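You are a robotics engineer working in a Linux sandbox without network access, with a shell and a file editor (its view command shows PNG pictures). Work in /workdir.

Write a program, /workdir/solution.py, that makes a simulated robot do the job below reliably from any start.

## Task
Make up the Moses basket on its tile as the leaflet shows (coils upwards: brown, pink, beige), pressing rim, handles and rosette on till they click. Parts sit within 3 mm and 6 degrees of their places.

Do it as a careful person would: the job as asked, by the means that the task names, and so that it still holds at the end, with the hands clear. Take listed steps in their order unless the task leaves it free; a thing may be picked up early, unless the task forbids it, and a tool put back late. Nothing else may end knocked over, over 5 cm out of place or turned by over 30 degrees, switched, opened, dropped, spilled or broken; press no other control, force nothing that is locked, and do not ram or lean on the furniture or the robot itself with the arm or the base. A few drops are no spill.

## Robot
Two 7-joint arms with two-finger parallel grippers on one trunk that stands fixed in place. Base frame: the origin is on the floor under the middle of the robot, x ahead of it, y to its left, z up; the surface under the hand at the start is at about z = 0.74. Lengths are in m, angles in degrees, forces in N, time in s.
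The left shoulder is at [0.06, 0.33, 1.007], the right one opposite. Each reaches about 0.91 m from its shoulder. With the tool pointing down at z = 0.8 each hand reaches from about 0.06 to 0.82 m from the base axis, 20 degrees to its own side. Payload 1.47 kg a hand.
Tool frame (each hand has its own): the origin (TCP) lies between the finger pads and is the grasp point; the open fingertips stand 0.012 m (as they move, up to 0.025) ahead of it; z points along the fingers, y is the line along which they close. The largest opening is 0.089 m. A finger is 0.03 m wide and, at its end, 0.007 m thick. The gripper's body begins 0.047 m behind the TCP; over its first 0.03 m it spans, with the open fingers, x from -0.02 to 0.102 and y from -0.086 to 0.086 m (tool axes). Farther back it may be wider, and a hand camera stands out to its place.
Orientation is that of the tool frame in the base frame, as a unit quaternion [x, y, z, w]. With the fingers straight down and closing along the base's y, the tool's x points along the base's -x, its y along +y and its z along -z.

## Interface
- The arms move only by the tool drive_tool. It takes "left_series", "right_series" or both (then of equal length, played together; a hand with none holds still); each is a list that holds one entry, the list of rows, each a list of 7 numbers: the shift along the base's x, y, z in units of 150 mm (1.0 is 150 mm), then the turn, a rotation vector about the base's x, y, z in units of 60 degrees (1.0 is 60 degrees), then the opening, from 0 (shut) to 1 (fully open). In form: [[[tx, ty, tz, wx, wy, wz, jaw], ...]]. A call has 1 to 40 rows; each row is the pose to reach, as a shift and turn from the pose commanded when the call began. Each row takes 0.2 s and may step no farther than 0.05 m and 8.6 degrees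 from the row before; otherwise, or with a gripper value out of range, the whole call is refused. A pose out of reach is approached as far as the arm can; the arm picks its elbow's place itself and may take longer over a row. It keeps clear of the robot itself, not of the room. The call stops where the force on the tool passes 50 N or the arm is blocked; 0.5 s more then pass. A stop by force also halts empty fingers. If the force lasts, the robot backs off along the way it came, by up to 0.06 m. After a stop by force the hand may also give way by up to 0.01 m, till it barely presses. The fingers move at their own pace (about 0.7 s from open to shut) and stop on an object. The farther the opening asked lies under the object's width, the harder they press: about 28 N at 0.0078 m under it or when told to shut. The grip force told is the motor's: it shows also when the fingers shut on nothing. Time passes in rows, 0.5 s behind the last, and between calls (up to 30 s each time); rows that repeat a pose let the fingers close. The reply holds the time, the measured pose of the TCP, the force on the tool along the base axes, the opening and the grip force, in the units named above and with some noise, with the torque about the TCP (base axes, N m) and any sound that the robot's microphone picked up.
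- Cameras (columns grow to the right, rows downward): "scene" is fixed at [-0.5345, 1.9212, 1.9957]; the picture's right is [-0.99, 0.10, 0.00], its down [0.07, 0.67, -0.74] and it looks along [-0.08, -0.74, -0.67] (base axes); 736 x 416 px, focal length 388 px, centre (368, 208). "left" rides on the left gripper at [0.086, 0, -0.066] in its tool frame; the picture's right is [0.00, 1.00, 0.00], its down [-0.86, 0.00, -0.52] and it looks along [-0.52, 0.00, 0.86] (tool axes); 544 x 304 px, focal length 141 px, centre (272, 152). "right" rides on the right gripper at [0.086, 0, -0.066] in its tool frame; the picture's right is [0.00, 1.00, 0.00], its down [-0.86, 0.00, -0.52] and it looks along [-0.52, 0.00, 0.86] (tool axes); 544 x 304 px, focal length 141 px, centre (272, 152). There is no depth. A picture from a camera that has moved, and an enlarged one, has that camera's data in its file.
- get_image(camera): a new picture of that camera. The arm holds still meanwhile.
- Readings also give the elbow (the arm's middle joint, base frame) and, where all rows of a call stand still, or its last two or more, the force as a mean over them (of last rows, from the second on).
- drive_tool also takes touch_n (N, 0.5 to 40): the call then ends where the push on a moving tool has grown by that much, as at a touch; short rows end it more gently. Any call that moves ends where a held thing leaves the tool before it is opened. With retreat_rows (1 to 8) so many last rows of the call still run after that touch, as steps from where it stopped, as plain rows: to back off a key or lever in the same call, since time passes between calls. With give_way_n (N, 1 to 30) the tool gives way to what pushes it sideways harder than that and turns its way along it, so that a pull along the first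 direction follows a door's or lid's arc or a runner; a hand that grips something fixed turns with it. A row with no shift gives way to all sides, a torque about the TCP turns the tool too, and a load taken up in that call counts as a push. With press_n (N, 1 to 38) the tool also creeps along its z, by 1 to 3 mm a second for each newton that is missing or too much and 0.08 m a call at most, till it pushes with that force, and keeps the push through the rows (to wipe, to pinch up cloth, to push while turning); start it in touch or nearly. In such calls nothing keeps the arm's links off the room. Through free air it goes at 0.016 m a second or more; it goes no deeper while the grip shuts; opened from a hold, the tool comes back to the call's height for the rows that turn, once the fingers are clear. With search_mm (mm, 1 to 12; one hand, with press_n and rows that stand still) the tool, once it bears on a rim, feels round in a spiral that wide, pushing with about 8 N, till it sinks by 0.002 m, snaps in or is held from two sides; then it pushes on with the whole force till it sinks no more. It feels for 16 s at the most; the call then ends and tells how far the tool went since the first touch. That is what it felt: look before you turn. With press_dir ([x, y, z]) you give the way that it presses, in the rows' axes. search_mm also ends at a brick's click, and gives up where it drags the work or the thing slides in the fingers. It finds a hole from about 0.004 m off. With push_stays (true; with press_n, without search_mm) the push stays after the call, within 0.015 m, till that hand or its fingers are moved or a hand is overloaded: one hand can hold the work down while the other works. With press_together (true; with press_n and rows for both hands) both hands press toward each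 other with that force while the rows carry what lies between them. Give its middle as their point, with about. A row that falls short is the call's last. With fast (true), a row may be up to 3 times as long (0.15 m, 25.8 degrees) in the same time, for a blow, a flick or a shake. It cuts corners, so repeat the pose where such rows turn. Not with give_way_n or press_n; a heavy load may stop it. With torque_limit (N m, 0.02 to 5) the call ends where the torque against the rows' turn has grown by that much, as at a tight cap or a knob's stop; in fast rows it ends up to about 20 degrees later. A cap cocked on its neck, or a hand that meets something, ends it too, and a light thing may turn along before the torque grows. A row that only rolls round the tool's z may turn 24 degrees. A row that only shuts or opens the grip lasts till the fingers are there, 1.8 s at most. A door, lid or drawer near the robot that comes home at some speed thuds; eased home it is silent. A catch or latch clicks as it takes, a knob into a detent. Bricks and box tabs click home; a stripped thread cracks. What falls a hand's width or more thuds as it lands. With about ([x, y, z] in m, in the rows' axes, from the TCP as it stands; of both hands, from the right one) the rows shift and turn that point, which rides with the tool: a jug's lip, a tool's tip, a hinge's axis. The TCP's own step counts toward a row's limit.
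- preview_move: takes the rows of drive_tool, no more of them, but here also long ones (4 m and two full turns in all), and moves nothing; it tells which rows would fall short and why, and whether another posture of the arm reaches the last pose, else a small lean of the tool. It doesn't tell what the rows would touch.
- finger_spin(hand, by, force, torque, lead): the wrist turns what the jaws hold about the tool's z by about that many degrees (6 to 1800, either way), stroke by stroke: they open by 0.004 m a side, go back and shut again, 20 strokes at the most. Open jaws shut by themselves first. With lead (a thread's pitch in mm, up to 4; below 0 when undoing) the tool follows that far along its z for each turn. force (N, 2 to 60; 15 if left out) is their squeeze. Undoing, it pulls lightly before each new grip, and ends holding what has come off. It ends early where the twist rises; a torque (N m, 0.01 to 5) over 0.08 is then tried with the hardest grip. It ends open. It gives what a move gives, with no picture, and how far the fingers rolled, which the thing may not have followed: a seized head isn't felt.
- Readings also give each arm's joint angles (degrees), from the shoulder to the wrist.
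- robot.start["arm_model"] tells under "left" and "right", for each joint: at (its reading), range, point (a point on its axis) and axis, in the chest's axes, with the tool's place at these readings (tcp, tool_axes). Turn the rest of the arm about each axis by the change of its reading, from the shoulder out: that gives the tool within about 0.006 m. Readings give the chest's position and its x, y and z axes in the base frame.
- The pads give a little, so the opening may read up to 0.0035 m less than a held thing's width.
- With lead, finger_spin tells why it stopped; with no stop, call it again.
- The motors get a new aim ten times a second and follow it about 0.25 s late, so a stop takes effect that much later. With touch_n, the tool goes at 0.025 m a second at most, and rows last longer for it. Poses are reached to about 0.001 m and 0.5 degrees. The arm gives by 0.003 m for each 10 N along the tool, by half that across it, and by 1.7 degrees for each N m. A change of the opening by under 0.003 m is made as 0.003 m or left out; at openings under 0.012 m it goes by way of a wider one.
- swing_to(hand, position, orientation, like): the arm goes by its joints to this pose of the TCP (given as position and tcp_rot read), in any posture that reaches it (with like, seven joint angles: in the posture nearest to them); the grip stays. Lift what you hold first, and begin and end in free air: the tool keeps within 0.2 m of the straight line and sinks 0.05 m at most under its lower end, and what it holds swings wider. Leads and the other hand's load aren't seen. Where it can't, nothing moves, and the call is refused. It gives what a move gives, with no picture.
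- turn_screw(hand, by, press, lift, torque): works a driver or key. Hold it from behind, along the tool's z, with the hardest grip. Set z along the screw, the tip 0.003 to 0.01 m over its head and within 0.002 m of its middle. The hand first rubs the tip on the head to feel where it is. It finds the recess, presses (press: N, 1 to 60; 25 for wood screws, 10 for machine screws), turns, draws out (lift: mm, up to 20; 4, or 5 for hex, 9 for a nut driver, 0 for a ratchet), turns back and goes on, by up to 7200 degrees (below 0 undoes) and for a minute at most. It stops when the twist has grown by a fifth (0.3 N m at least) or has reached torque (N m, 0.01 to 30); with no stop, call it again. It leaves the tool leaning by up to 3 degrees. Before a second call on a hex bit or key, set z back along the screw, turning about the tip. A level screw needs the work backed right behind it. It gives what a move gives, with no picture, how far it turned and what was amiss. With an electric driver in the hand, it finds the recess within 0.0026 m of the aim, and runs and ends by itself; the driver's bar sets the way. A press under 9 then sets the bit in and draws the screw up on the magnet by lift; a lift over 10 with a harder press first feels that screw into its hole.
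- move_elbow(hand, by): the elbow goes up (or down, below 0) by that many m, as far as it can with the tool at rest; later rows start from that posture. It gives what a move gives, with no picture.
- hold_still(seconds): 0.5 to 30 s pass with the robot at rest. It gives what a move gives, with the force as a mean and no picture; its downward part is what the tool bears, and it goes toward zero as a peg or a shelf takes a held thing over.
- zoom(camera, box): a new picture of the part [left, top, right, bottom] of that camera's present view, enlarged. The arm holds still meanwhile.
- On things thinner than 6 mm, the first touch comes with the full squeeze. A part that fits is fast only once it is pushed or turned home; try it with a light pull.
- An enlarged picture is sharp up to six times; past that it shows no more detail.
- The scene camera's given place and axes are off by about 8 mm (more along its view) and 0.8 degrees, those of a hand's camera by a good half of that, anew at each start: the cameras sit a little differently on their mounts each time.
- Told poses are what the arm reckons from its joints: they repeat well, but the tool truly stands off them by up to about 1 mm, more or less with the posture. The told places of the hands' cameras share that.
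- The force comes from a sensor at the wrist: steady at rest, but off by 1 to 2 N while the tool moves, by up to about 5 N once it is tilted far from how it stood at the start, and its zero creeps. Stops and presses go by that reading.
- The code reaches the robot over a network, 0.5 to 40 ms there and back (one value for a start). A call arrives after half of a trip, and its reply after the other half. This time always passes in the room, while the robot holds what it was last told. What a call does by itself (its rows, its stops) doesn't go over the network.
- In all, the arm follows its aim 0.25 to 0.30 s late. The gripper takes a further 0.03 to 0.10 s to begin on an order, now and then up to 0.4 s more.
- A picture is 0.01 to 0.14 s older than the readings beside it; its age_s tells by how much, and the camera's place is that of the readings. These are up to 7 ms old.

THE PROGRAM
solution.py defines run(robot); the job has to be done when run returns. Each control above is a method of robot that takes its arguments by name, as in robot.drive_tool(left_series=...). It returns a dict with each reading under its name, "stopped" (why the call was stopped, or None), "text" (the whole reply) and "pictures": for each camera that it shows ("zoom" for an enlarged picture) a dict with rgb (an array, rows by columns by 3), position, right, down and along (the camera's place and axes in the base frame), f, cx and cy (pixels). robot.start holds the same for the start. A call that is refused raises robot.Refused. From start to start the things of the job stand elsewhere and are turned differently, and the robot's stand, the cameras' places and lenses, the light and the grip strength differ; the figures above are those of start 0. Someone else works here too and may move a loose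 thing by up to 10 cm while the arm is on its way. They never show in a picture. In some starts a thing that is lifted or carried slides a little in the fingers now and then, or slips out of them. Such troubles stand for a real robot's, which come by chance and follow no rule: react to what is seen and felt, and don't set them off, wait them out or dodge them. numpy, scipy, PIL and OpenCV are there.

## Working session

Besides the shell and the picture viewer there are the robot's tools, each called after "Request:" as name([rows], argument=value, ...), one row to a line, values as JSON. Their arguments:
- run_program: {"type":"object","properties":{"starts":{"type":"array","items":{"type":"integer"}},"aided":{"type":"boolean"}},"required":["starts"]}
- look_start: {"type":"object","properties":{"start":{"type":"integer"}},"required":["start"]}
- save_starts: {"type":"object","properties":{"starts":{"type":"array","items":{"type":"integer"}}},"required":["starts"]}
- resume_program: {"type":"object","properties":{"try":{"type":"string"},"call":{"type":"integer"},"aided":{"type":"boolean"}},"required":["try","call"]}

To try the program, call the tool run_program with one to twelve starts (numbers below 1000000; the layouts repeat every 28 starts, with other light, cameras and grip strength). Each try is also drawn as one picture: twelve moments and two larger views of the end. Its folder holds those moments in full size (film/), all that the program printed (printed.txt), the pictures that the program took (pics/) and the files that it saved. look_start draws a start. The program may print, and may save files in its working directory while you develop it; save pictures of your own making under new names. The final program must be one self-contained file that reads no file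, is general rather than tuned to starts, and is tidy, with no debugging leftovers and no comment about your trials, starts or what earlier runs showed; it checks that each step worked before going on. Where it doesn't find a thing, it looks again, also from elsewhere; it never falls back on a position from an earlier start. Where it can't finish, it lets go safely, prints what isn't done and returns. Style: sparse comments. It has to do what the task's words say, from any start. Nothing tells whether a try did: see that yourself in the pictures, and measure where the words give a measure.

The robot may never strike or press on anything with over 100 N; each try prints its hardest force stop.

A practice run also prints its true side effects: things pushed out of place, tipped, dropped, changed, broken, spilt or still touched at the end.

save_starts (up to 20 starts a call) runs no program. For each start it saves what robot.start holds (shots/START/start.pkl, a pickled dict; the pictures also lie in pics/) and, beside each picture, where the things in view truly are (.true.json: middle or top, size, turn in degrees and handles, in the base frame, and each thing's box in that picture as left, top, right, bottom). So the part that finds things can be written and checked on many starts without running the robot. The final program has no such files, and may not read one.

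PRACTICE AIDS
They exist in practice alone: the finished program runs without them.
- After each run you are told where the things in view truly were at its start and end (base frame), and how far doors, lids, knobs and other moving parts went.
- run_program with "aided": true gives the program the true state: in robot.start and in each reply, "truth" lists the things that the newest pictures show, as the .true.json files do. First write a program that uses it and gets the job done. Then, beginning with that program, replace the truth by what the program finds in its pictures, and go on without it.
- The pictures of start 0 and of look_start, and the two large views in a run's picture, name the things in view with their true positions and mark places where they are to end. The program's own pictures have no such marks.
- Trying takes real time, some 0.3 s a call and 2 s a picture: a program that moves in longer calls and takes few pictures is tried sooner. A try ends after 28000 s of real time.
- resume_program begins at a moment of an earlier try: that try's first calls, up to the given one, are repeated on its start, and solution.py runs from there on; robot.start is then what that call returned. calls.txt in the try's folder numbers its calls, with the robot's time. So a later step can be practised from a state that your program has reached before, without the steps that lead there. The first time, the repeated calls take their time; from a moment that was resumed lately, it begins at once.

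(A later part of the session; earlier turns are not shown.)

View /workdir/pics/t.png

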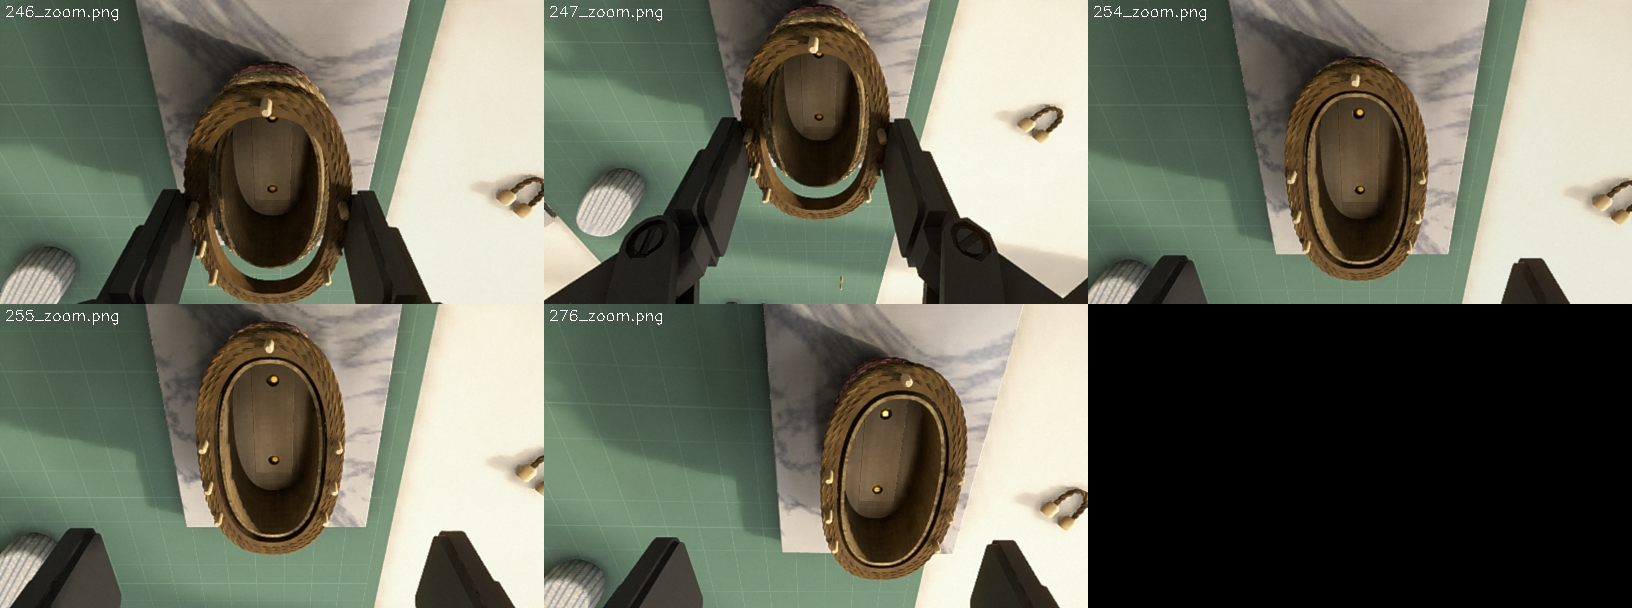

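```bash
cd /workdir && ls src runs && wc -l src/* && cat mk.sh mkr.py
```

```text
runs:
003_start1
004_start0
005_start0
006_start0
007_start0
008_start0
009_start0
010_start0
011_start0
012_start12
012_start14
012_start17
012_start22
012_start23
012_start25
012_start6
012_start8
013_start17
014_start17
015_start17
016_start17
017_start17

src:
a_head.py
b2_gripper.py
b_kin.py
c_shapes.py
d_vision.py
e_parts.py
f_hand.py
g_grips.py
h_plan.py
i_job.py
   86 src/a_head.py
   28 src/b2_gripper.py
   62 src/b_kin.py
  106 src/c_shapes.py
  194 src/d_vision.py
  276 src/e_parts.py
  118 src/f_hand.py
   67 src/g_grips.py
  153 src/h_plan.py
  379 src/i_job.py
 1469 total
#!/bin/bash
cd /workdir; cat src/[a-z]*.py > solution.py
[ "$1" = final ] || cat x_trace.py >> solution.py
python -c "import ast;ast.parse(open('solution.py').read())"
"""python mkr.py TRY CALL [number of parts] [experiment file]: solution.py that resumes from a checkpoint"""
import sys,glob,pickle,base64,os
os.system('./mk.sh')
d=pickle.load(open(glob.glob(f'runs/{sys.argv[1]}*/dbg.pkl')[0],'rb'));c=int(sys.argv[2])
with open('solution.py','a') as f:
    f.write('\nRESUME=(%d,%r,%d)\n'%(c,base64.b64encode(d['checks'][c]),int(sys.argv[3]) if len(sys.argv)>3 else 99))
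    if len(sys.argv)>4:f.write(open(sys.argv[4]).read())
```

```bash
cd /workdir && cat src/a_head.py src/b2_gripper.py src/b_kin.py src/c_shapes.py
```

```text
"""Makes up the Moses basket on its tile, finding every part with the hand cameras."""
import itertools

import cv2
import numpy as np
from scipy import ndimage
from scipy.spatial import cKDTree
from scipy.spatial.transform import Rotation

MM = 0.001
UP = np.array([0.0, 0.0, 1.0])


class Trouble(Exception):
    """A step did not work out."""


# ---------------------------------------------------------------- poses (4x4)

def shift(x=0.0, y=0.0, z=0.0):
    T = np.eye(4)
    T[:3, 3] = x, y, z
    return T


def turn(axis, degrees):
    T = np.eye(4)
    T[:3, :3] = Rotation.from_euler(axis, degrees, degrees=True).as_matrix()
    return T


def twist(v):
    T = shift(*v[:3])
    T[:3, :3] = Rotation.from_rotvec(v[3:6]).as_matrix()
    return T


def inv(T):
    out = np.eye(4)
    out[:3, :3] = T[:3, :3].T
    out[:3, 3] = -T[:3, :3].T @ T[:3, 3]
    return out


def apply(T, points):
    return np.asarray(points) @ T[:3, :3].T + T[:3, 3]


def rotvec(R):
    return Rotation.from_matrix(R[:3, :3]).as_rotvec()


def gap(A, B):
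    """Distance in m and angle in degrees between two poses."""
    return np.linalg.norm(A[:3, 3] - B[:3, 3]), np.degrees(np.linalg.norm(rotvec(inv(A) @ B)))


def yaw_of(T):
    return np.degrees(np.arctan2(T[1, 0], T[0, 0]))


def tilt_of(T):
    return np.degrees(np.arccos(np.clip(T[2, 2], -1, 1)))


def wrap(degrees, period=360.0):
    return (degrees + period / 2) % period - period / 2


def lifted(T, dz):
    return shift(z=dz) @ T


def at_height(T, z):
    return lifted(T, z - T[2, 3])


def level(x, y, z, yaw=0.0):
    return shift(x, y, z) @ turn('z', yaw)


def down(yaw=0.0, pitch=0.0):
    """Tool pointing down, its camera looking towards yaw; pitch leans the fingers that way."""
    return turn('z', yaw) @ turn('y', 180 - pitch)


MOUNT = shift(0.0863, 0.0, -0.0661) @ turn('y', -31.15) @ turn('z', 90)
WIDEST = 0.089


def fingertip(opening):
    """How far the fingertips stand ahead of the TCP; the linkage swings them forward as it shuts."""
    return np.sqrt(0.055 ** 2 - (opening / 2 - 0.0089) ** 2) - 0.03004


def gripper_boxes(shut, wide, margin=0.0, camera=False):
    """Boxes in the tool frame that hold the gripper at all openings from shut to wide."""
    tip = max(fingertip(shut), fingertip(wide))
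    back = min(fingertip(shut), fingertip(wide))
    boxes = []
    for x, y, z0, z1 in ((0.015, 0.007, back - 0.040, tip), (0.010, 0.0125, back - 0.040, tip - 0.005),
                         (0.016, 0.024, back - 0.058, tip - 0.037)):
        boxes += [((-x, shut / 2, z0), (x, wide / 2 + y, z1)), ((-x, -wide / 2 - y, z0), (x, -shut / 2, z1))]
    span = 0.05 + 0.4 * wide
    boxes += [((-0.016, -span, -0.08), (0.016, span, tip - 0.056))]
    if camera:
        boxes += [((-0.02, -0.055, -0.077), (0.104, 0.055, -0.047)), ((-0.045, -0.055, -0.25), (0.104, 0.055, -0.07))]
    return [(np.array(low) - margin, np.array(high) + margin) for low, high in boxes]


def box_corners(low, high):
    return np.array(np.meshgrid(*zip(low, high))).reshape(3, -1).T


# ---------------------------------------------------------------- kinematics

class Chain:
    """An arm's joints, to tell beforehand which poses it reaches and in which posture."""

    def __init__(self, model, chest):
        self.at = np.radians(model['at'])
        self.low, self.high = np.radians(model['range']).T
        self.points = np.array(model['point']) + chest
        self.axes = np.array(model['axis'])
        self.axes /= np.linalg.norm(self.axes, axis=1)[:, None]
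        self.cross = [np.cross(np.eye(3), a) for a in self.axes]
        self.tool = shift(*(np.array(model['tcp']) + chest))
        self.tool[:3, :3] = Rotation.from_matrix(np.array(model['tool_axes']).T).as_matrix()
        self.shoulder = self.points[0]
        self.sense = np.sign(self.axes[0, 2])
        self.roll_sense = np.sign(self.axes[6] @ self.tool[:3, 2])

    def forward(self, q):
        T = np.eye(4)
        points, axes = np.empty((7, 3)), np.empty((7, 3))
        for i, d in enumerate(q - self.at):
            points[i] = T[:3, :3] @ self.points[i] + T[:3, 3]
            axes[i] = T[:3, :3] @ self.axes[i]
            K, step = self.cross[i], np.eye(4)
            step[:3, :3] += np.sin(d) * K + (1 - np.cos(d)) * K @ K
            step[:3, 3] = self.points[i] - step[:3, :3] @ self.points[i]
            T = T @ step
        return T @ self.tool, points, axes

    def solve(self, target, margin=10.0):
        """The elbow-up posture for a pose, or None if it has no room to spare there."""
        out = target[:3, 3] - 0.25 * target[:3, 2] - self.shoulder
        if np.linalg.norm(out) > 0.76:
            return None
        q = np.radians([0.0, 10.0, 0.0, 100.0, 0.0, 70.0, 0.0])
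        q[0] = self.sense * np.arctan2(out[1], out[0])
        rest = inv(self.forward(q)[0]) @ target
        q[6] = self.roll_sense * np.arctan2(rest[1, 0] - rest[0, 1], rest[0, 0] + rest[1, 1])
        free = [0, 1, 3, 4, 5, 6]
        for _ in range(40):
            T, points, axes = self.forward(q)
            error = np.r_[target[:3, 3] - T[:3, 3], 0.3 * rotvec(target @ inv(T))]
            if np.linalg.norm(error) < 0.5 * MM:
                break
            J = np.vstack([np.cross(axes, T[:3, 3] - points).T, 0.3 * axes.T])[:, free]
            step = np.linalg.solve(J.T @ J + 1e-4 * np.eye(6), J.T @ error)
            q[free] += step * min(1.0, 0.4 / np.abs(step).max())
        else:
            return None
        q = (q + np.pi) % (2 * np.pi) - np.pi
        room = np.degrees(np.minimum(q - self.low, self.high - q)).min()
        if room < margin or np.linalg.norm(points[4] - self.shoulder) > self.stretch:
            return None
        return q

    @property
    def stretch(self):
        upper, fore = self.points[3] - self.points[0], self.points[4] - self.points[3]
        return np.linalg.norm(upper) + np.linalg.norm(fore) - 0.008


# ---------------------------------------------------------------- shapes (given in mm)

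class Shape:
    """A mesh of coloured sheets, each a grid of points that is closed along its first axis."""

    def __init__(self, *sheets):
        points, quads, edges, colours = [], [], [], []
        for grid, colour in sheets:
            n, m = grid.shape[:2]
            index = len(points) + np.arange(n * m).reshape(n, m)
            after, before = np.roll(index, -1, 0), np.roll(index, 1, 0)
            closed = np.allclose(grid[:, 0], grid[:, -1])
            up = np.r_[1:m, 1 if closed else m - 2]
            under = np.r_[m - 2 if closed else 1, 0:m - 1]
            quads.append(np.stack([index[:, :-1], after[:, :-1], after[:, 1:], index[:, 1:]], -1))
            round_ = np.stack([index, after, index[:, up], after[:, up],
                               index[:, under], after[:, under]], -1)
            along = np.stack([a[:, s] for a in (index, after, before)
                              for s in (np.s_[:-1], np.s_[1:])], -1)
            edges += [round_[:, :m - closed], along]
            points += list(grid.reshape(-1, 3) * MM)
            colours += list(np.broadcast_to(colour, (n, m)).ravel())
        self.points, self.colours = np.array(points), np.array(colours)
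        self.quads = np.vstack([q.reshape(-1, 4) for q in quads])
        self.edges = np.vstack([e.reshape(-1, 6) for e in edges])
        self.low, self.high = self.points.min(0), self.points.max(0)
        self.middle = (self.low + self.high) / 2
        self.radius = np.linalg.norm(self.points - self.middle, axis=1).max()
        self.cloud = self.sprinkle(max(0.8 * MM, self.radius / 65))

    def sprinkle(self, spacing):
        """Points all over the surface."""
        cloud = []
        for a, b, c, d in self.points[self.quads]:
            n, m = (int(np.linalg.norm(side, axis=1).max() / spacing) + 1
                    for side in ([b - a, c - d], [d - a, c - b]))
            s, t = np.mgrid[0:n + 1, 0:m + 1].reshape(2, -1, 1) / np.reshape([n, m], (2, 1, 1))
            cloud.append((a + s * (b - a)) * (1 - t) + (d + s * (c - d)) * t)
        cloud = np.vstack(cloud)
        return cloud[np.unique(np.round(cloud / spacing), axis=0, return_index=True)[1]]


def oval(profile, colour, power=2.0, at=(0, 0), count=48):
    """Superellipses with the half axes and heights of a profile."""
    t = np.linspace(0, 2 * np.pi, count, endpoint=False)
    c, s = np.cos(t), np.sin(t)
    r = (np.abs(c) ** power + np.abs(s) ** power) ** (-1 / power)
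    return np.stack([np.stack([at[0] + a * r * c, at[1] + b * r * s, z + 0 * t], -1)
                     for a, b, z in profile], 1), colour


def turned(profile, colour, at=(0, 0), z=0.0):
    return oval([(r, r, z + h) for r, h in profile], colour, at=at, count=16)


def ring(a, b, a_in, b_in, height, power, edge, colour):
    return oval([(a_in, b_in, 0), (a - edge, b - edge, 0), (a, b, edge), (a, b, height - edge),
                 (a - edge, b - edge, height), (a_in, b_in, height), (a_in, b_in, 0)], colour, power)


def cushion(a, b, height, power, edge, colour):
    return oval([(0, 0, 0), (a - edge, b - edge, 0), (a, b, edge), (a, b, height - edge),
                 (a - 0.3 * edge, b - 0.3 * edge, height - 0.3 * edge), (a - edge, b - edge, height),
                 (a / 2, b / 2, height), (0, 0, height)], colour, power)


def pin(at, z, r=1.5, height=6.0, tip=0.8, taper=1.5, colour='wood'):
    return turned([(r, 0), (r, height - taper), (tip, height), (0, height)], colour, at, z)


def bead(at, r=4.1, height=9.0, foot=3.2, neck=2.7, low=1.5, high=1.7):
    return turned([(0, 0), (foot, 0), (r, low), (r, height - high), (neck, height), (0, height)],
                  'wood', at)


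def arch(half, foot, spring, top, r):
    t = np.linspace(0, np.pi, 11)
    path = np.vstack([[half, foot], np.c_[half * np.cos(t), spring + (top - spring) * np.sin(t)],
                      [-half, foot]])
    out = np.vstack([[1, 0], np.c_[np.cos(t), np.sin(t)], [-1, 0]])
    rows = []
    for a in np.linspace(0, 2 * np.pi, 8, endpoint=False):
        xz = path + r * np.cos(a) * out
        rows.append(np.c_[xz[:, 0], np.full(len(xz), r * np.sin(a)), xz[:, 1]])
    return np.array(rows), 'brown'


def canopy(half, pivot, rise, depth, front, back, power):
    rib = np.radians(np.linspace(back, 90, 9))
    t = np.linspace(0, np.pi, 17)
    c, s = np.cos(t), np.sin(t)
    r = (np.abs(c) ** power + np.abs(s) ** power) ** (-1 / power)
    rows = []
    for angles, less, lead in ((rib, 0.0, front), (rib[::-1], 2.0, front)):
        rows += [np.c_[lead * np.sin(a) - (depth - less) * r * s * np.cos(a), (half - less) * r * c,
                       pivot + (rise - less) * r * s * np.sin(a)] for a in angles]
    return np.array(rows), 'gingham'


def slab(a, b, height, colour):
    """A block that hangs from z = 0; only its upper edges have its colour."""
    corners = np.array([(-a, -b, 0), (a, -b, 0), (a, b, 0), (-a, b, 0)], float)
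    rows = [corners * 0 - height * UP, corners - height * UP, corners, corners * 0]
    return np.stack(rows, 1), ['shade', 'shade', colour, colour]
```

```bash
cd /workdir && cat src/d_vision.py
```

```text
# ---------------------------------------------------------------- pictures and outlines

class Picture:
    """A hand camera's picture with the camera's corrected place."""

    def __init__(self, data, fix, opening, cast):
        self.rgb = np.asarray(data['rgb']).astype(np.float32)
        self.f, self.centre = data['f'], np.array([data['cx'], data['cy']]) - 0.5
        self.told = shift(*data['position'])
        axes = np.array([data['right'], data['down'], data['along']]).T
        self.told[:3, :3] = Rotation.from_matrix(axes).as_matrix()
        self.tool = self.told @ inv(MOUNT)
        self.camera = self.told @ fix
        self.opening = opening
        self.size = np.array(self.rgb.shape[1::-1])
        self.cast = colour_cast(self.rgb, cast)

    def pixels(self, local):
        return self.centre + self.f * local[..., :2] / np.maximum(local[..., 2:], 0.01)

    def project(self, points):
        return self.pixels(apply(inv(self.camera), points))

    def inside(self, uv, margin=0.0):
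        return ((uv >= margin) & (uv <= self.size - 1 - margin)).all(-1)

    def ground(self, z):
        """The corners of the box on a level plane that the picture covers."""
        uv = box_corners((0, 0, 1), (*self.size, 1))[:, :2]
        rays = np.c_[(uv - self.centre) / self.f, np.ones(len(uv))] @ self.camera[:3, :3].T
        ways = rays[:, :2] / np.maximum(-rays[:, 2:], 0.1) * (self.camera[2, 3] - z)
        xy = self.camera[:2, 3] + np.clip(ways, -0.4, 0.4)
        return xy.min(0), xy.max(0)

    def sample(self, uv, image=None):
        return cv2.remap(self.rgb if image is None else image, uv.astype(np.float32), None,
                         cv2.INTER_LINEAR, borderMode=cv2.BORDER_REPLICATE)

    def finger_mask(self):
        mask = np.zeros(self.rgb.shape[:2], np.uint8)
        if self.opening is not None:
            for low, high in gripper_boxes(self.opening, self.opening, 1.2 * MM):
                uv = self.project(apply(self.tool, box_corners(low, high)))
                cv2.fillConvexPoly(mask, cv2.convexHull(np.round(uv).astype(np.int32)), 1)
        return mask


def tone(rgb, weight=0.35):
    """Log brightness (weighted) and the two log colour ratios."""
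    r, g, b = np.moveaxis(np.log(rgb + 8.0), -1, 0)
    return np.stack([weight * (r + g + b) / 3, r - g, b - g], -1)


def colour_cast(rgb, otherwise):
    """How the light and the camera tint a picture, judged by the green board."""
    shades = tone(cv2.blur(rgb, (5, 5))[::4, ::4], 0.0).reshape(-1, 3)
    green = shades[(shades[:, 1] < -0.09) & (shades[:, 2] < -0.06)]
    return np.median(green, 0) - (0, -0.19, -0.17) if len(green) > 0.08 * len(shades) else otherwise


def paint(size, polygons, depths, values):
    image = np.full(size[::-1], -1, np.int32)
    polygons = np.round(np.clip(polygons, -4000, 4000) * 8).astype(np.int32)
    for i in np.argsort(-depths):
        cv2.fillConvexPoly(image, polygons[i], int(values[i]), shift=3)
    return image


def outline(shape, pose, picture, others=(), spacing=1.0 * MM):
    """Points on a shape's visible outline: edge indices, shares along them and outward normals."""
    to_camera = inv(picture.camera)
    local = apply(to_camera @ pose, shape.points)
    uv = picture.pixels(local)
    e = shape.edges
    along = uv[e[:, 1]] - uv[e[:, 0]]
    length = np.linalg.norm(along, axis=1)
    normal = np.c_[along[:, 1], -along[:, 0]] / np.maximum(length, 1e-9)[:, None]
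    middle = (uv[e[:, 0]] + uv[e[:, 1]]) / 2
    one, two = (np.sum(((uv[e[:, k]] + uv[e[:, k + 1]]) / 2 - middle) * normal, 1) for k in (2, 4))
    folds = np.flatnonzero((one * two > 0) & (length > 1e-3))
    scale = picture.f / local[:, 2].mean()
    ends = np.cumsum(length[folds])
    steps = np.arange(0.5, ends[-1] / (spacing * scale)) * spacing * scale
    k = np.searchsorted(ends, steps)
    edge, share = folds[k], ((ends[k] - steps) / length[folds[k]])[:, None]
    normal = -normal[edge] * np.sign(one[edge])[:, None]
    point = local[e[edge, 0]] * (1 - share) + local[e[edge, 1]] * share
    where = picture.pixels(point)

    faces = np.vstack([local[shape.quads]] + [apply(to_camera @ T, s.points)[s.quads] for s, T in others])
    ids = paint(picture.size, picture.pixels(faces), faces[:, :, 2].mean(1), np.arange(len(faces)))
    outside = np.clip(np.round(where + 2.0 * normal).astype(int), 0, picture.size - 1)
    face = ids[outside[:, 1], outside[:, 0]]
    plane = np.cross(faces[face, 2] - faces[face, 0], faces[face, 3] - faces[face, 1])
    ray = np.c_[(outside - picture.centre) / picture.f, np.ones(len(face))]
    depth = np.sum(plane * faces[face].mean(1), 1) / (np.sum(plane * ray, 1) + 1e-15)
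    depth = np.clip(depth, faces[face, :, 2].min(1), faces[face, :, 2].max(1))
    own = face < len(shape.quads)
    alike = own & (shape.colours[shape.quads[face * own, 0]] == shape.colours[e[edge, 0]])
    keep = (face < 0) | ((depth > point[:, 2] + 0.5 * MM) & ~alike)
    keep &= picture.inside(where, 4) & (picture.finger_mask()[outside[:, 1], outside[:, 0]] == 0)
    return edge[keep], share[keep], normal[keep]


def find_edges(picture, where, normal, colours, reach, scale):
    """Searches along the normals for where each colour ends; gives offsets in px and strengths."""
    width = int(np.clip(round(0.8 * MM * scale), 2, 5))
    n = int(np.ceil(reach * scale)) + width + 1
    s = np.arange(-n, n + 1, dtype=float)
    tangent = normal[:, ::-1] * [1, -1]
    lines = where[:, None] + s[None, :, None] * normal[:, None]
    rgb = np.mean([picture.sample(lines + t * 0.3 * MM * scale * tangent[:, None])
                   for t in (-2, -1, 0, 1, 2)], 0)
    total = np.cumsum(np.pad(rgb, ((0, 0), (1, 0), (0, 0))), 1)
    means = (total[:, width:] - total[:, :-width]) / width
    inner, outer = means[:, :-width - 1], means[:, width + 1:]
    s = s[width:-width]
    score = np.zeros(inner.shape[:2])
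    for colour in set(colours):
        mine = colours == colour
        weight = 0.6 if colour in ('wood', 'white') else 0.3
        own = np.median(tone(inner[mine, len(s) // 2 - 1], weight), 0)
        apart = [np.linalg.norm(tone(side[mine], weight) - own, axis=-1) for side in (outer, inner)]
        score[mine] = np.minimum(apart[0], 0.6) - np.minimum(apart[1], 0.6)
    best = np.argmax(score * np.exp(-0.5 * (s / (reach * scale)) ** 2), 1)
    rows = np.arange(len(best))
    contrast = inner[rows, best] - outer[rows, best]
    slope = -np.gradient(np.einsum('nsc,nc->ns', rgb, contrast), axis=1)[:, width:-width]
    slope = np.maximum(slope, 0) ** 2 + 1e-6
    offset = s[best]
    for _ in range(3):
        w = slope * np.exp(-0.5 * ((s - offset[:, None]) / (0.6 * width)) ** 2)
        offset = (w * s).sum(1) / w.sum(1)
    return offset, score[rows, best]


def match(shape, pose, picture, reach, others=(), only=None):
    """Outline points of a shape and where the picture shows them."""
    edge, share, normal = outline(shape, pose, picture, others, min(1.0 * MM, shape.radius / 30))
    colours = shape.colours[shape.edges[edge, 0]]
    if only is not None:
        edge, share, normal, colours = (a[np.isin(colours, only)] for a in (edge, share, normal, colours))
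    if len(edge) < 8:
        return None
    ends = shape.edges[edge, :2]
    points = shape.points[ends[:, 0]] * (1 - share) + shape.points[ends[:, 1]] * share
    where = picture.project(apply(pose, points))
    scale = picture.f / apply(inv(picture.camera) @ pose, shape.middle)[2]
    offset, strength = find_edges(picture, where, normal, colours, reach, scale)
    return dict(picture=picture, points=points, normal=normal, scale=scale, ends=ends, share=share,
                seen=where + offset[:, None] * normal, weight=np.clip((strength - 0.03) / 0.15, 0, 1))


def misfit(m, pixels):
    """Distances in mm between matched outline points and their edges."""
    return np.sum((pixels - m['seen']) * m['normal'], 1) / m['scale'] / MM


def adjust(v, place, matches, reach, noise):
    """Robust steps on the unknowns v, each expected within about 1 of 0; place(v) is the shape's pose.

    Gives v and the share of the outline that then lies on an edge.
    """
    if not matches:
        return v, 0.0

    def errors(v):
        T = place(v)
        return np.concatenate([misfit(m, m['picture'].project(apply(T, m['points']))) for m in matches])

    weight = np.concatenate([m['weight'] for m in matches])
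    for _ in range(5):
        r = errors(v)
        J = np.stack([(errors(v + d) - r) / 1e-3 for d in 1e-3 * np.eye(len(v))], 1)
        w = weight / (1 + (r / (0.35 * reach)) ** 2) ** 2 / (noise * reach) ** 2
        v = v - np.linalg.solve(J.T @ (J * w[:, None]) + np.eye(len(v)), J.T @ (w * r) + v)
    return v, float(np.mean((np.abs(errors(v)) < max(0.5, 0.6 * reach)) & (weight > 0.2)))


def fit(shape, pose, pictures, slack, reaches=(3, 2, 1.2, 0.8, 0.8), others=(), only=None, axes=np.eye(4)):
    """Refines a pose on outlines. slack: its expected error along (mm) and about (degrees) some axes."""
    slack = np.r_[np.array(slack[:3]) * MM, np.radians(slack[3:])]
    middle = shift(*(apply(pose, shape.middle) - axes[:3, 3])) @ axes

    def place(v):
        return middle @ twist(v * slack) @ inv(middle) @ pose

    v, quality = np.zeros(6), 0.0
    for reach in reaches:
        matches = [match(shape, place(v), p, reach * MM, others, only) for p in pictures]
        v, quality = adjust(v, place, [m for m in matches if m], reach, 0.6)
    return place(v), quality
```

```bash
cd /workdir && cat src/e_parts.py
```

```text
# ---------------------------------------------------------------- the kit, as on the leaflet

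class Part:
    """seat: its place on the tile (x points to the foot end); period: the turn that leaves it alike."""

    def __init__(self, name, shape, colour, seat, period=180, lying=np.eye(4), click=False):
        self.name, self.shape, self.colour, self.period, self.click = name, shape, colour, period, click
        self.seat = shift(*np.array(seat) * MM)
        self.lying = lying @ shift(*-shape.middle)
        self.bedding = name in ('mattress', 'quilt', 'pillow')
        self.pose = None
        self.placed = False

    def alike(self, pose):
        return [pose @ turn('z', yaw) for yaw in range(0, 360, self.period)]

    def nearest(self, pose, to):
        return min(self.alike(pose), key=lambda T: gap(T, to)[1])


RIM_TOP = 37.0
RIM_PINS = [(x, side * y) for x, y in ((-27.0, 23.4), (-10.0, 26.05), (10.0, 26.05)) for side in (1, -1)]
RIM_PINS.append((49.3, 0.0))

TILE = Shape(slab(75, 55, 10, 'marble'), *[pin((x, 0), 0, 2.0, 5.0, 1.2, 1.5, 'brass') for x in (-22, 22)])
BOARD = Shape(slab(390, 160, 9, 'green'))
LINING = Shape(oval([(0, 0, 0), (46.4, 24.3, 0), (47.4, 25.3, 1), (47.4, 25.3, 4.5), (46.4, 24.3, 5.5),
                     (44, 22, 5.5), (44, 22, 21), (44, 22, 37), (42.6, 20.6, 39.3), (41.2, 19.2, 39.3),
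                     (41, 19, 21), (41, 19, 5), (0, 0, 5)], 'brown', 2.4))
RIM = Shape(ring(53.07, 29.66, 44.8, 22.8, 7.2, 2.4, 0.3, 'brown'), *[pin(at, 7.2) for at in RIM_PINS])
HOOD = Shape(bead((0, 23.35)), bead((0, -23.35)), canopy(23.64, 9.06, 23.12, 24.57, 0.87, -12.31, 2.07))
HANDLE = Shape(bead((10, 0)), bead((-10, 0)), arch(9.85, 9.0, 14.63, 25.78, 1.79))
ROSETTE = Shape(turned([(0, 0), (6, 0), (6, 6), (6.1, 9), (4, 10.2), (2, 11.3), (0, 11.5)], 'blue'))


def coil(a, b, colour):
    return Shape(ring(a, b, 44.8, 22.8, 8.1, 2.4, 0.3, colour))


def kit():
    return [
        Part('lining', LINING, 'brown', (0, 0, 0)),
        Part('brown coil', coil(48.87, 26.81, 'brown'), 'brown', (0, 0, 5.5)),
        Part('pink coil', coil(50.2, 27.72, 'pink'), 'pink', (0, 0, 13.6)),
        Part('beige coil', coil(51.36, 28.53, 'beige'), 'beige', (0, 0, 21.7)),
        Part('rim', RIM, 'brown', (0, 0, RIM_TOP - 7.2), 360, click=True),
        Part('mattress', Shape(cushion(40, 18, 18.6, 2.44, 2.2, 'white')), 'white', (0, 0, 5)),
        Part('quilt', Shape(cushion(22.85, 16.38, 8.7, 3.68, 2, 'gingham')), 'gingham', (9.3, 0, 23.6)),
        Part('pillow', Shape(cushion(7.92, 12.3, 10, 3.9, 2.5, 'white')), 'white', (-26.7, 0, 23.6)),
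        Part('hood', HOOD, 'ribbed', (-27, 0, RIM_TOP), 360, turn('y', -4)),
        Part('first handle', HANDLE, 'twine', (0, 26.05, RIM_TOP), 180, turn('x', 97), True),
        Part('second handle', HANDLE, 'twine', (0, -26.05, RIM_TOP), 180, turn('x', 97), True),
        Part('rosette', ROSETTE, 'blue', (49.3, 0, RIM_TOP), 30, click=True)]


class Bench:
    """The table, the board and the tile that the parts lie on."""

    def __init__(self, board, tile=None):
        self.board, self.tile = board, tile
        self.table = board[2, 3] + BOARD.low[2]

    def height(self, points):
        z = np.full(points.shape[:-1], self.table)
        for shape, pose in ((BOARD, self.board), (TILE, self.tile)):
            if pose is not None:
                z[(np.abs(apply(inv(pose), points)[..., :2]) < shape.high[:2]).all(-1)] = pose[2, 3]
        return z

    def edges(self):
        """Points along the upper edges of the board and the tile."""
        s = np.linspace(0, 1, 200)[:, None, None]
        rounds = [apply(pose, shape.points[2:16:4]) for shape, pose in ((BOARD, self.board), (TILE, self.tile))]
        return np.vstack([(c + s * (np.roll(c, 1, 0) - c)).reshape(-1, 3) for c in rounds])

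    def before_leaflet(self, points):
        """How far points are in front of the leaflet, which leans back behind the board."""
        local = apply(inv(self.board), points)
        return BOARD.high[1] + 0.012 + 0.6 * np.maximum(local[..., 2], 0) - local[..., 1]

    def holds(self, xy):
        """Which places are on or near the board, where parts may lie."""
        local = apply(inv(self.board), np.c_[xy, np.zeros(len(xy))])
        return (np.abs(local[:, 0]) < BOARD.high[0] + 0.15) & (np.abs(local[:, 1] + 0.12) < BOARD.high[1] + 0.12)

    def rest(self, part, xy, yaw):
        """How a part lies there: flat, or leaning on an edge."""
        T = turn('z', yaw) @ part.lying
        points, at = apply(T, part.shape.points[::1 + len(part.shape.points) // 300]), np.r_[xy, 0.0]
        leans = np.eye(3)[None]
        if np.ptp(self.height(points + at)) > 0:
            axes = np.vstack([self.board[:3, :2].T, -self.board[:3, :2].T])
            leans = Rotation.from_rotvec(np.outer(np.radians(np.arange(0, 42, 1.5)), axes)
                                         .reshape(-1, 3)).as_matrix()
        points = points @ leans.transpose(0, 2, 1) + at
        heights = (self.height(points) - points[..., 2]).max(1)
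        best = np.argmin(heights)
        pose = shift(*xy, heights[best])
        pose[:3, :3] = leans[best]
        return pose @ T


# ---------------------------------------------------------------- finding parts by colour and silhouette

UNSEEN = (0.25, 0.4)


def ramp(values, low, high):
    return np.clip((values - low) / (high - low), 0, 1)


def evidence(picture, colour):
    """How much each pixel looks like a colour, and how little like the ground round such a part."""
    shade = tone(cv2.GaussianBlur(picture.rgb, (0, 0), 1.0), 1.0) - picture.cast
    light, red, blue = np.moveaxis(shade, -1, 0)
    pink = ramp(red + 0.55 * blue, 0.07, 0.15)
    green = ramp(-red, 0.02, 0.11)
    warmth = red - blue + 0.3 * (np.log(140) - light)
    warm = ramp(warmth, 0.22, 0.38) * (1 - pink) * (1 - green)
    like = {'green': green * ramp(-blue, 0.03, 0.09),
            'blue': ramp(blue - red, 0.04, 0.14) * ramp(blue, -0.08, -0.02),
            'pink': ramp(red + 0.55 * blue, 0.1, 0.3),
            'gingham': pink,
            'ribbed': np.minimum(pink + 0.8 * warm, 1),
            'white': (1 - green) * (1 - pink) * (1 - ramp(warmth, 0.3, 0.45)),
            'beige': warm * (1 - 0.5 * ramp(warmth, 0.6, 0.8)),
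            'brown': warm * ramp(warmth, 0.25, 0.6),
            'twine': warm}[colour]
    both = np.stack([like, 1 - green if colour == 'white' else like], -1)
    return np.where(picture.finger_mask()[..., None], UNSEEN, both).astype(np.float32)


def on_plane(picture, points, z):
    """Where the rays to some points meet a level plane."""
    eye = picture.camera[:3, 3]
    return eye[:2] + (points[:, :2] - eye[:2]) * (eye[2] - z) / (eye[2] - points[:, 2:])


def plan_view(picture, image, centre, half, z, cell):
    """Evidence as maps of a level plane, indexed [x, y], and the place of their first cell."""
    x, y = (c + cell * np.arange(-int(h / cell), int(h / cell) + 1) for c, h in zip(centre, half))
    uv = picture.project(np.stack(np.broadcast_arrays(x[:, None], y[None], z), -1))
    maps = np.where(picture.inside(uv)[..., None], picture.sample(uv, image), UNSEEN)
    return maps.astype(np.float32), np.array([x[0], y[0]])


def stencil(xy, cell):
    """Weights for a silhouette and, negative, for a band round it, and the place of their first cell."""
    corner = xy.min(0) - 6 * cell
    cells = np.round((xy - corner) / cell).astype(int)
    inside = np.zeros(cells.max(0) + 7, np.uint8)
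    inside[cells[:, 0], cells[:, 1]] = 1
    away = cv2.distanceTransform(1 - inside, cv2.DIST_L2, 3) * cell
    band = (away > 1.1 * MM) & (away < 5 * MM)
    return np.stack([inside / inside.sum(), band / -band.sum()], -1).astype(np.float32), corner


def middle_of(part, pose):
    return apply(pose, part.shape.middle)


def spot(part, picture, bench, count=3):
    """The likeliest poses of a part in a picture, as (score, pose), best first."""
    image, shape = evidence(picture, part.colour), part.shape
    z = bench.board[2, 3] + apply(part.lying, shape.points)[:, 2].max()
    low, high = picture.ground(z)
    cell = (2 if shape.radius > 0.03 else 1.5) * MM
    maps, corner = plan_view(picture, image, (low + high) / 2, (high - low) / 2 + shape.radius + 0.015, z, cell)
    yaws = np.arange(0, {HANDLE: 360, RIM: 180, ROSETTE: 1}.get(shape, part.period), 15)
    best = np.zeros(maps.shape[:2], np.float32)
    for yaw in yaws:
        weights, start = stencil(apply(turn('z', yaw) @ part.lying, shape.cloud)[:, :2], cell)
        scores = cv2.matchTemplate(maps, weights, cv2.TM_CCORR)
        i, j = np.round(-start / cell).astype(int)
        window = best[i:i + scores.shape[0], j:j + scores.shape[1]]
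        np.maximum(window, scores, out=window)
    peaks = np.argwhere((best == ndimage.maximum_filter(best, int(0.8 * shape.radius / cell))) & (best > 0.2))
    peaks = corner + cell * peaks[np.argsort(-best[peaks[:, 0], peaks[:, 1]])]
    found = []
    for xy in peaks[bench.holds(peaks)][:count]:
        maps, first = plan_view(picture, image, xy, (shape.radius + 0.07,) * 2, z, MM)

        def slide(xy, yaw, reach):
            weights, start = stencil(on_plane(picture, apply(bench.rest(part, xy, yaw), shape.cloud), z), MM)
            low = np.round((start - first) / MM).astype(int) - reach
            high = low + weights.shape[:2] + 2 * reach
            if min(low) < 0 or (high > maps.shape[:2]).any():
                return 0.0, xy, yaw
            scores = cv2.matchTemplate(maps[low[0]:high[0], low[1]:high[1]], weights, cv2.TM_CCORR)
            _, score, _, at = cv2.minMaxLoc(scores)
            return score, xy + first + (low + at[::-1]) * MM - start, yaw

        score, at, yaw = max((slide(xy, yaw, 14) for yaw in yaws), key=lambda r: r[0])
        for step in (6, 2):
            score, at, yaw = max((slide(at, yaw + d, 5) for d in (0, -step, step)), key=lambda r: r[0])
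        found.append((score, bench.rest(part, at, yaw)))
    return sorted(found, key=lambda r: -r[0])


def pin_score(rim, pictures):
    """How light the pictures are at the tips of the rim's pins that tell its two ends apart."""
    tips = apply(rim, [(x * MM, y * MM, 0.0117) for x, y in RIM_PINS if abs(x) > 20])
    return sum(np.log(p.sample(p.project(tips)[None], cv2.blur(p.rgb, (3, 3))) + 8).sum() for p in pictures)


def footprint(shape, pose):
    return cv2.convexHull((apply(pose, shape.points)[:, :2] / MM).astype(np.float32))


def overlap(one, two):
    return cv2.intersectConvexConvex(one, two)[0] > 0.25 * min(cv2.contourArea(one), cv2.contourArea(two))


def sort_out(parts, pictures, bench, taken):
    """Gives each part the pose that explains the pictures best, no two on the same spot."""
    seen, choices = {}, [(0.0, [], list(taken))]
    for part in parts:
        if part.shape not in seen:
            found = sorted((r for p in pictures for r in spot(part, p, bench)), key=lambda r: -r[0])
            seen[part.shape] = [(score, T, footprint(part.shape, T)) for score, T in found[:10] if score > 0.3]
        grown = [(total, poses + [None], spots) for total, poses, spots in choices]
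        grown += [(total + score, poses + [T], spots + [area])
                  for total, poses, spots in choices for score, T, area in seen[part.shape]
                  if not any(overlap(area, other) for other in spots)]
        choices = sorted(grown, key=lambda c: -c[0])[:150]
    return choices[0][1]


def leftovers(pictures, bench, known):
    """Points on whatever else stands on the board, such as its spare pins."""
    cell, z, views = 2 * MM, bench.board[2, 3] + 2 * MM, []
    for picture in pictures:
        image = evidence(picture, 'twine')
        maps, corner = plan_view(picture, image, bench.board[:2, 3], (0.2, 0.43), z, cell)
        views.append(np.where(maps[..., 0] == maps[..., 1], maps[..., 0], np.inf))
    warm = np.min(views, 0)
    xy = corner + cell * np.argwhere(np.isfinite(warm) & (warm > 0.15))
    points = np.c_[xy, np.full(len(xy), z + 4 * MM)]
    keep = (np.abs(apply(inv(bench.board), points)[:, :2]) < BOARD.high[:2] - 8 * MM).all(1)
    for area in known:
        keep &= [cv2.pointPolygonTest(area, tuple(p / MM), True) < -12 for p in xy]
    return points[keep]


def find_board(pictures, z):
    """The pose of the green board, its y axis pointing away from the robot."""
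    cell, green = 3 * MM, 0.0
    for picture in pictures:
        maps, corner = plan_view(picture, evidence(picture, 'green'), (0.6, 0.0), (0.4, 0.8), z, cell)
        green = np.maximum(green, maps[..., 0])
    labels, count = ndimage.label(ndimage.binary_opening(green > 0.6, iterations=2))
    if count:
        cells = np.argwhere(labels == 1 + np.argmax(np.bincount(labels.ravel())[1:]))
        centre, size, angle = cv2.minAreaRect(cells.astype(np.float32))
        if np.allclose(np.sort(size)[::-1] * cell, 2 * BOARD.high[:2], atol=0.04):
            return level(*(corner + cell * np.array(centre)), z, wrap(angle + 90 * (size[0] > size[1]), 180) - 90)
    return None


def calibrate(pictures, tile, z_slack):
    """Finds how a camera sits on its mount, and the tile's pose, from views of the tile."""
    slack = np.r_[[6 * MM] * 3, np.radians([0.7] * 3), 0.02, 0.02, z_slack, np.radians([0.03, 0.03, 5])]

    def place(v):
        for picture in pictures:
            picture.camera = picture.told @ twist(v[:6] * slack[:6])
        return tile @ twist(v[6:] * slack[6:])

    v, quality = np.zeros(12), 0.0
    for reach in (14, 8, 4, 2, 1.2, 0.8, 0.8):
        only = ('marble', 'brass') if reach < 3 else ('marble',)
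        matches = [match(TILE, place(v), p, reach * MM, only=only) for p in pictures]
        v, quality = adjust(v, place, [m for m in matches if m], reach, 2.0)
    return twist(v[:6] * slack[:6]), place(v), quality
```

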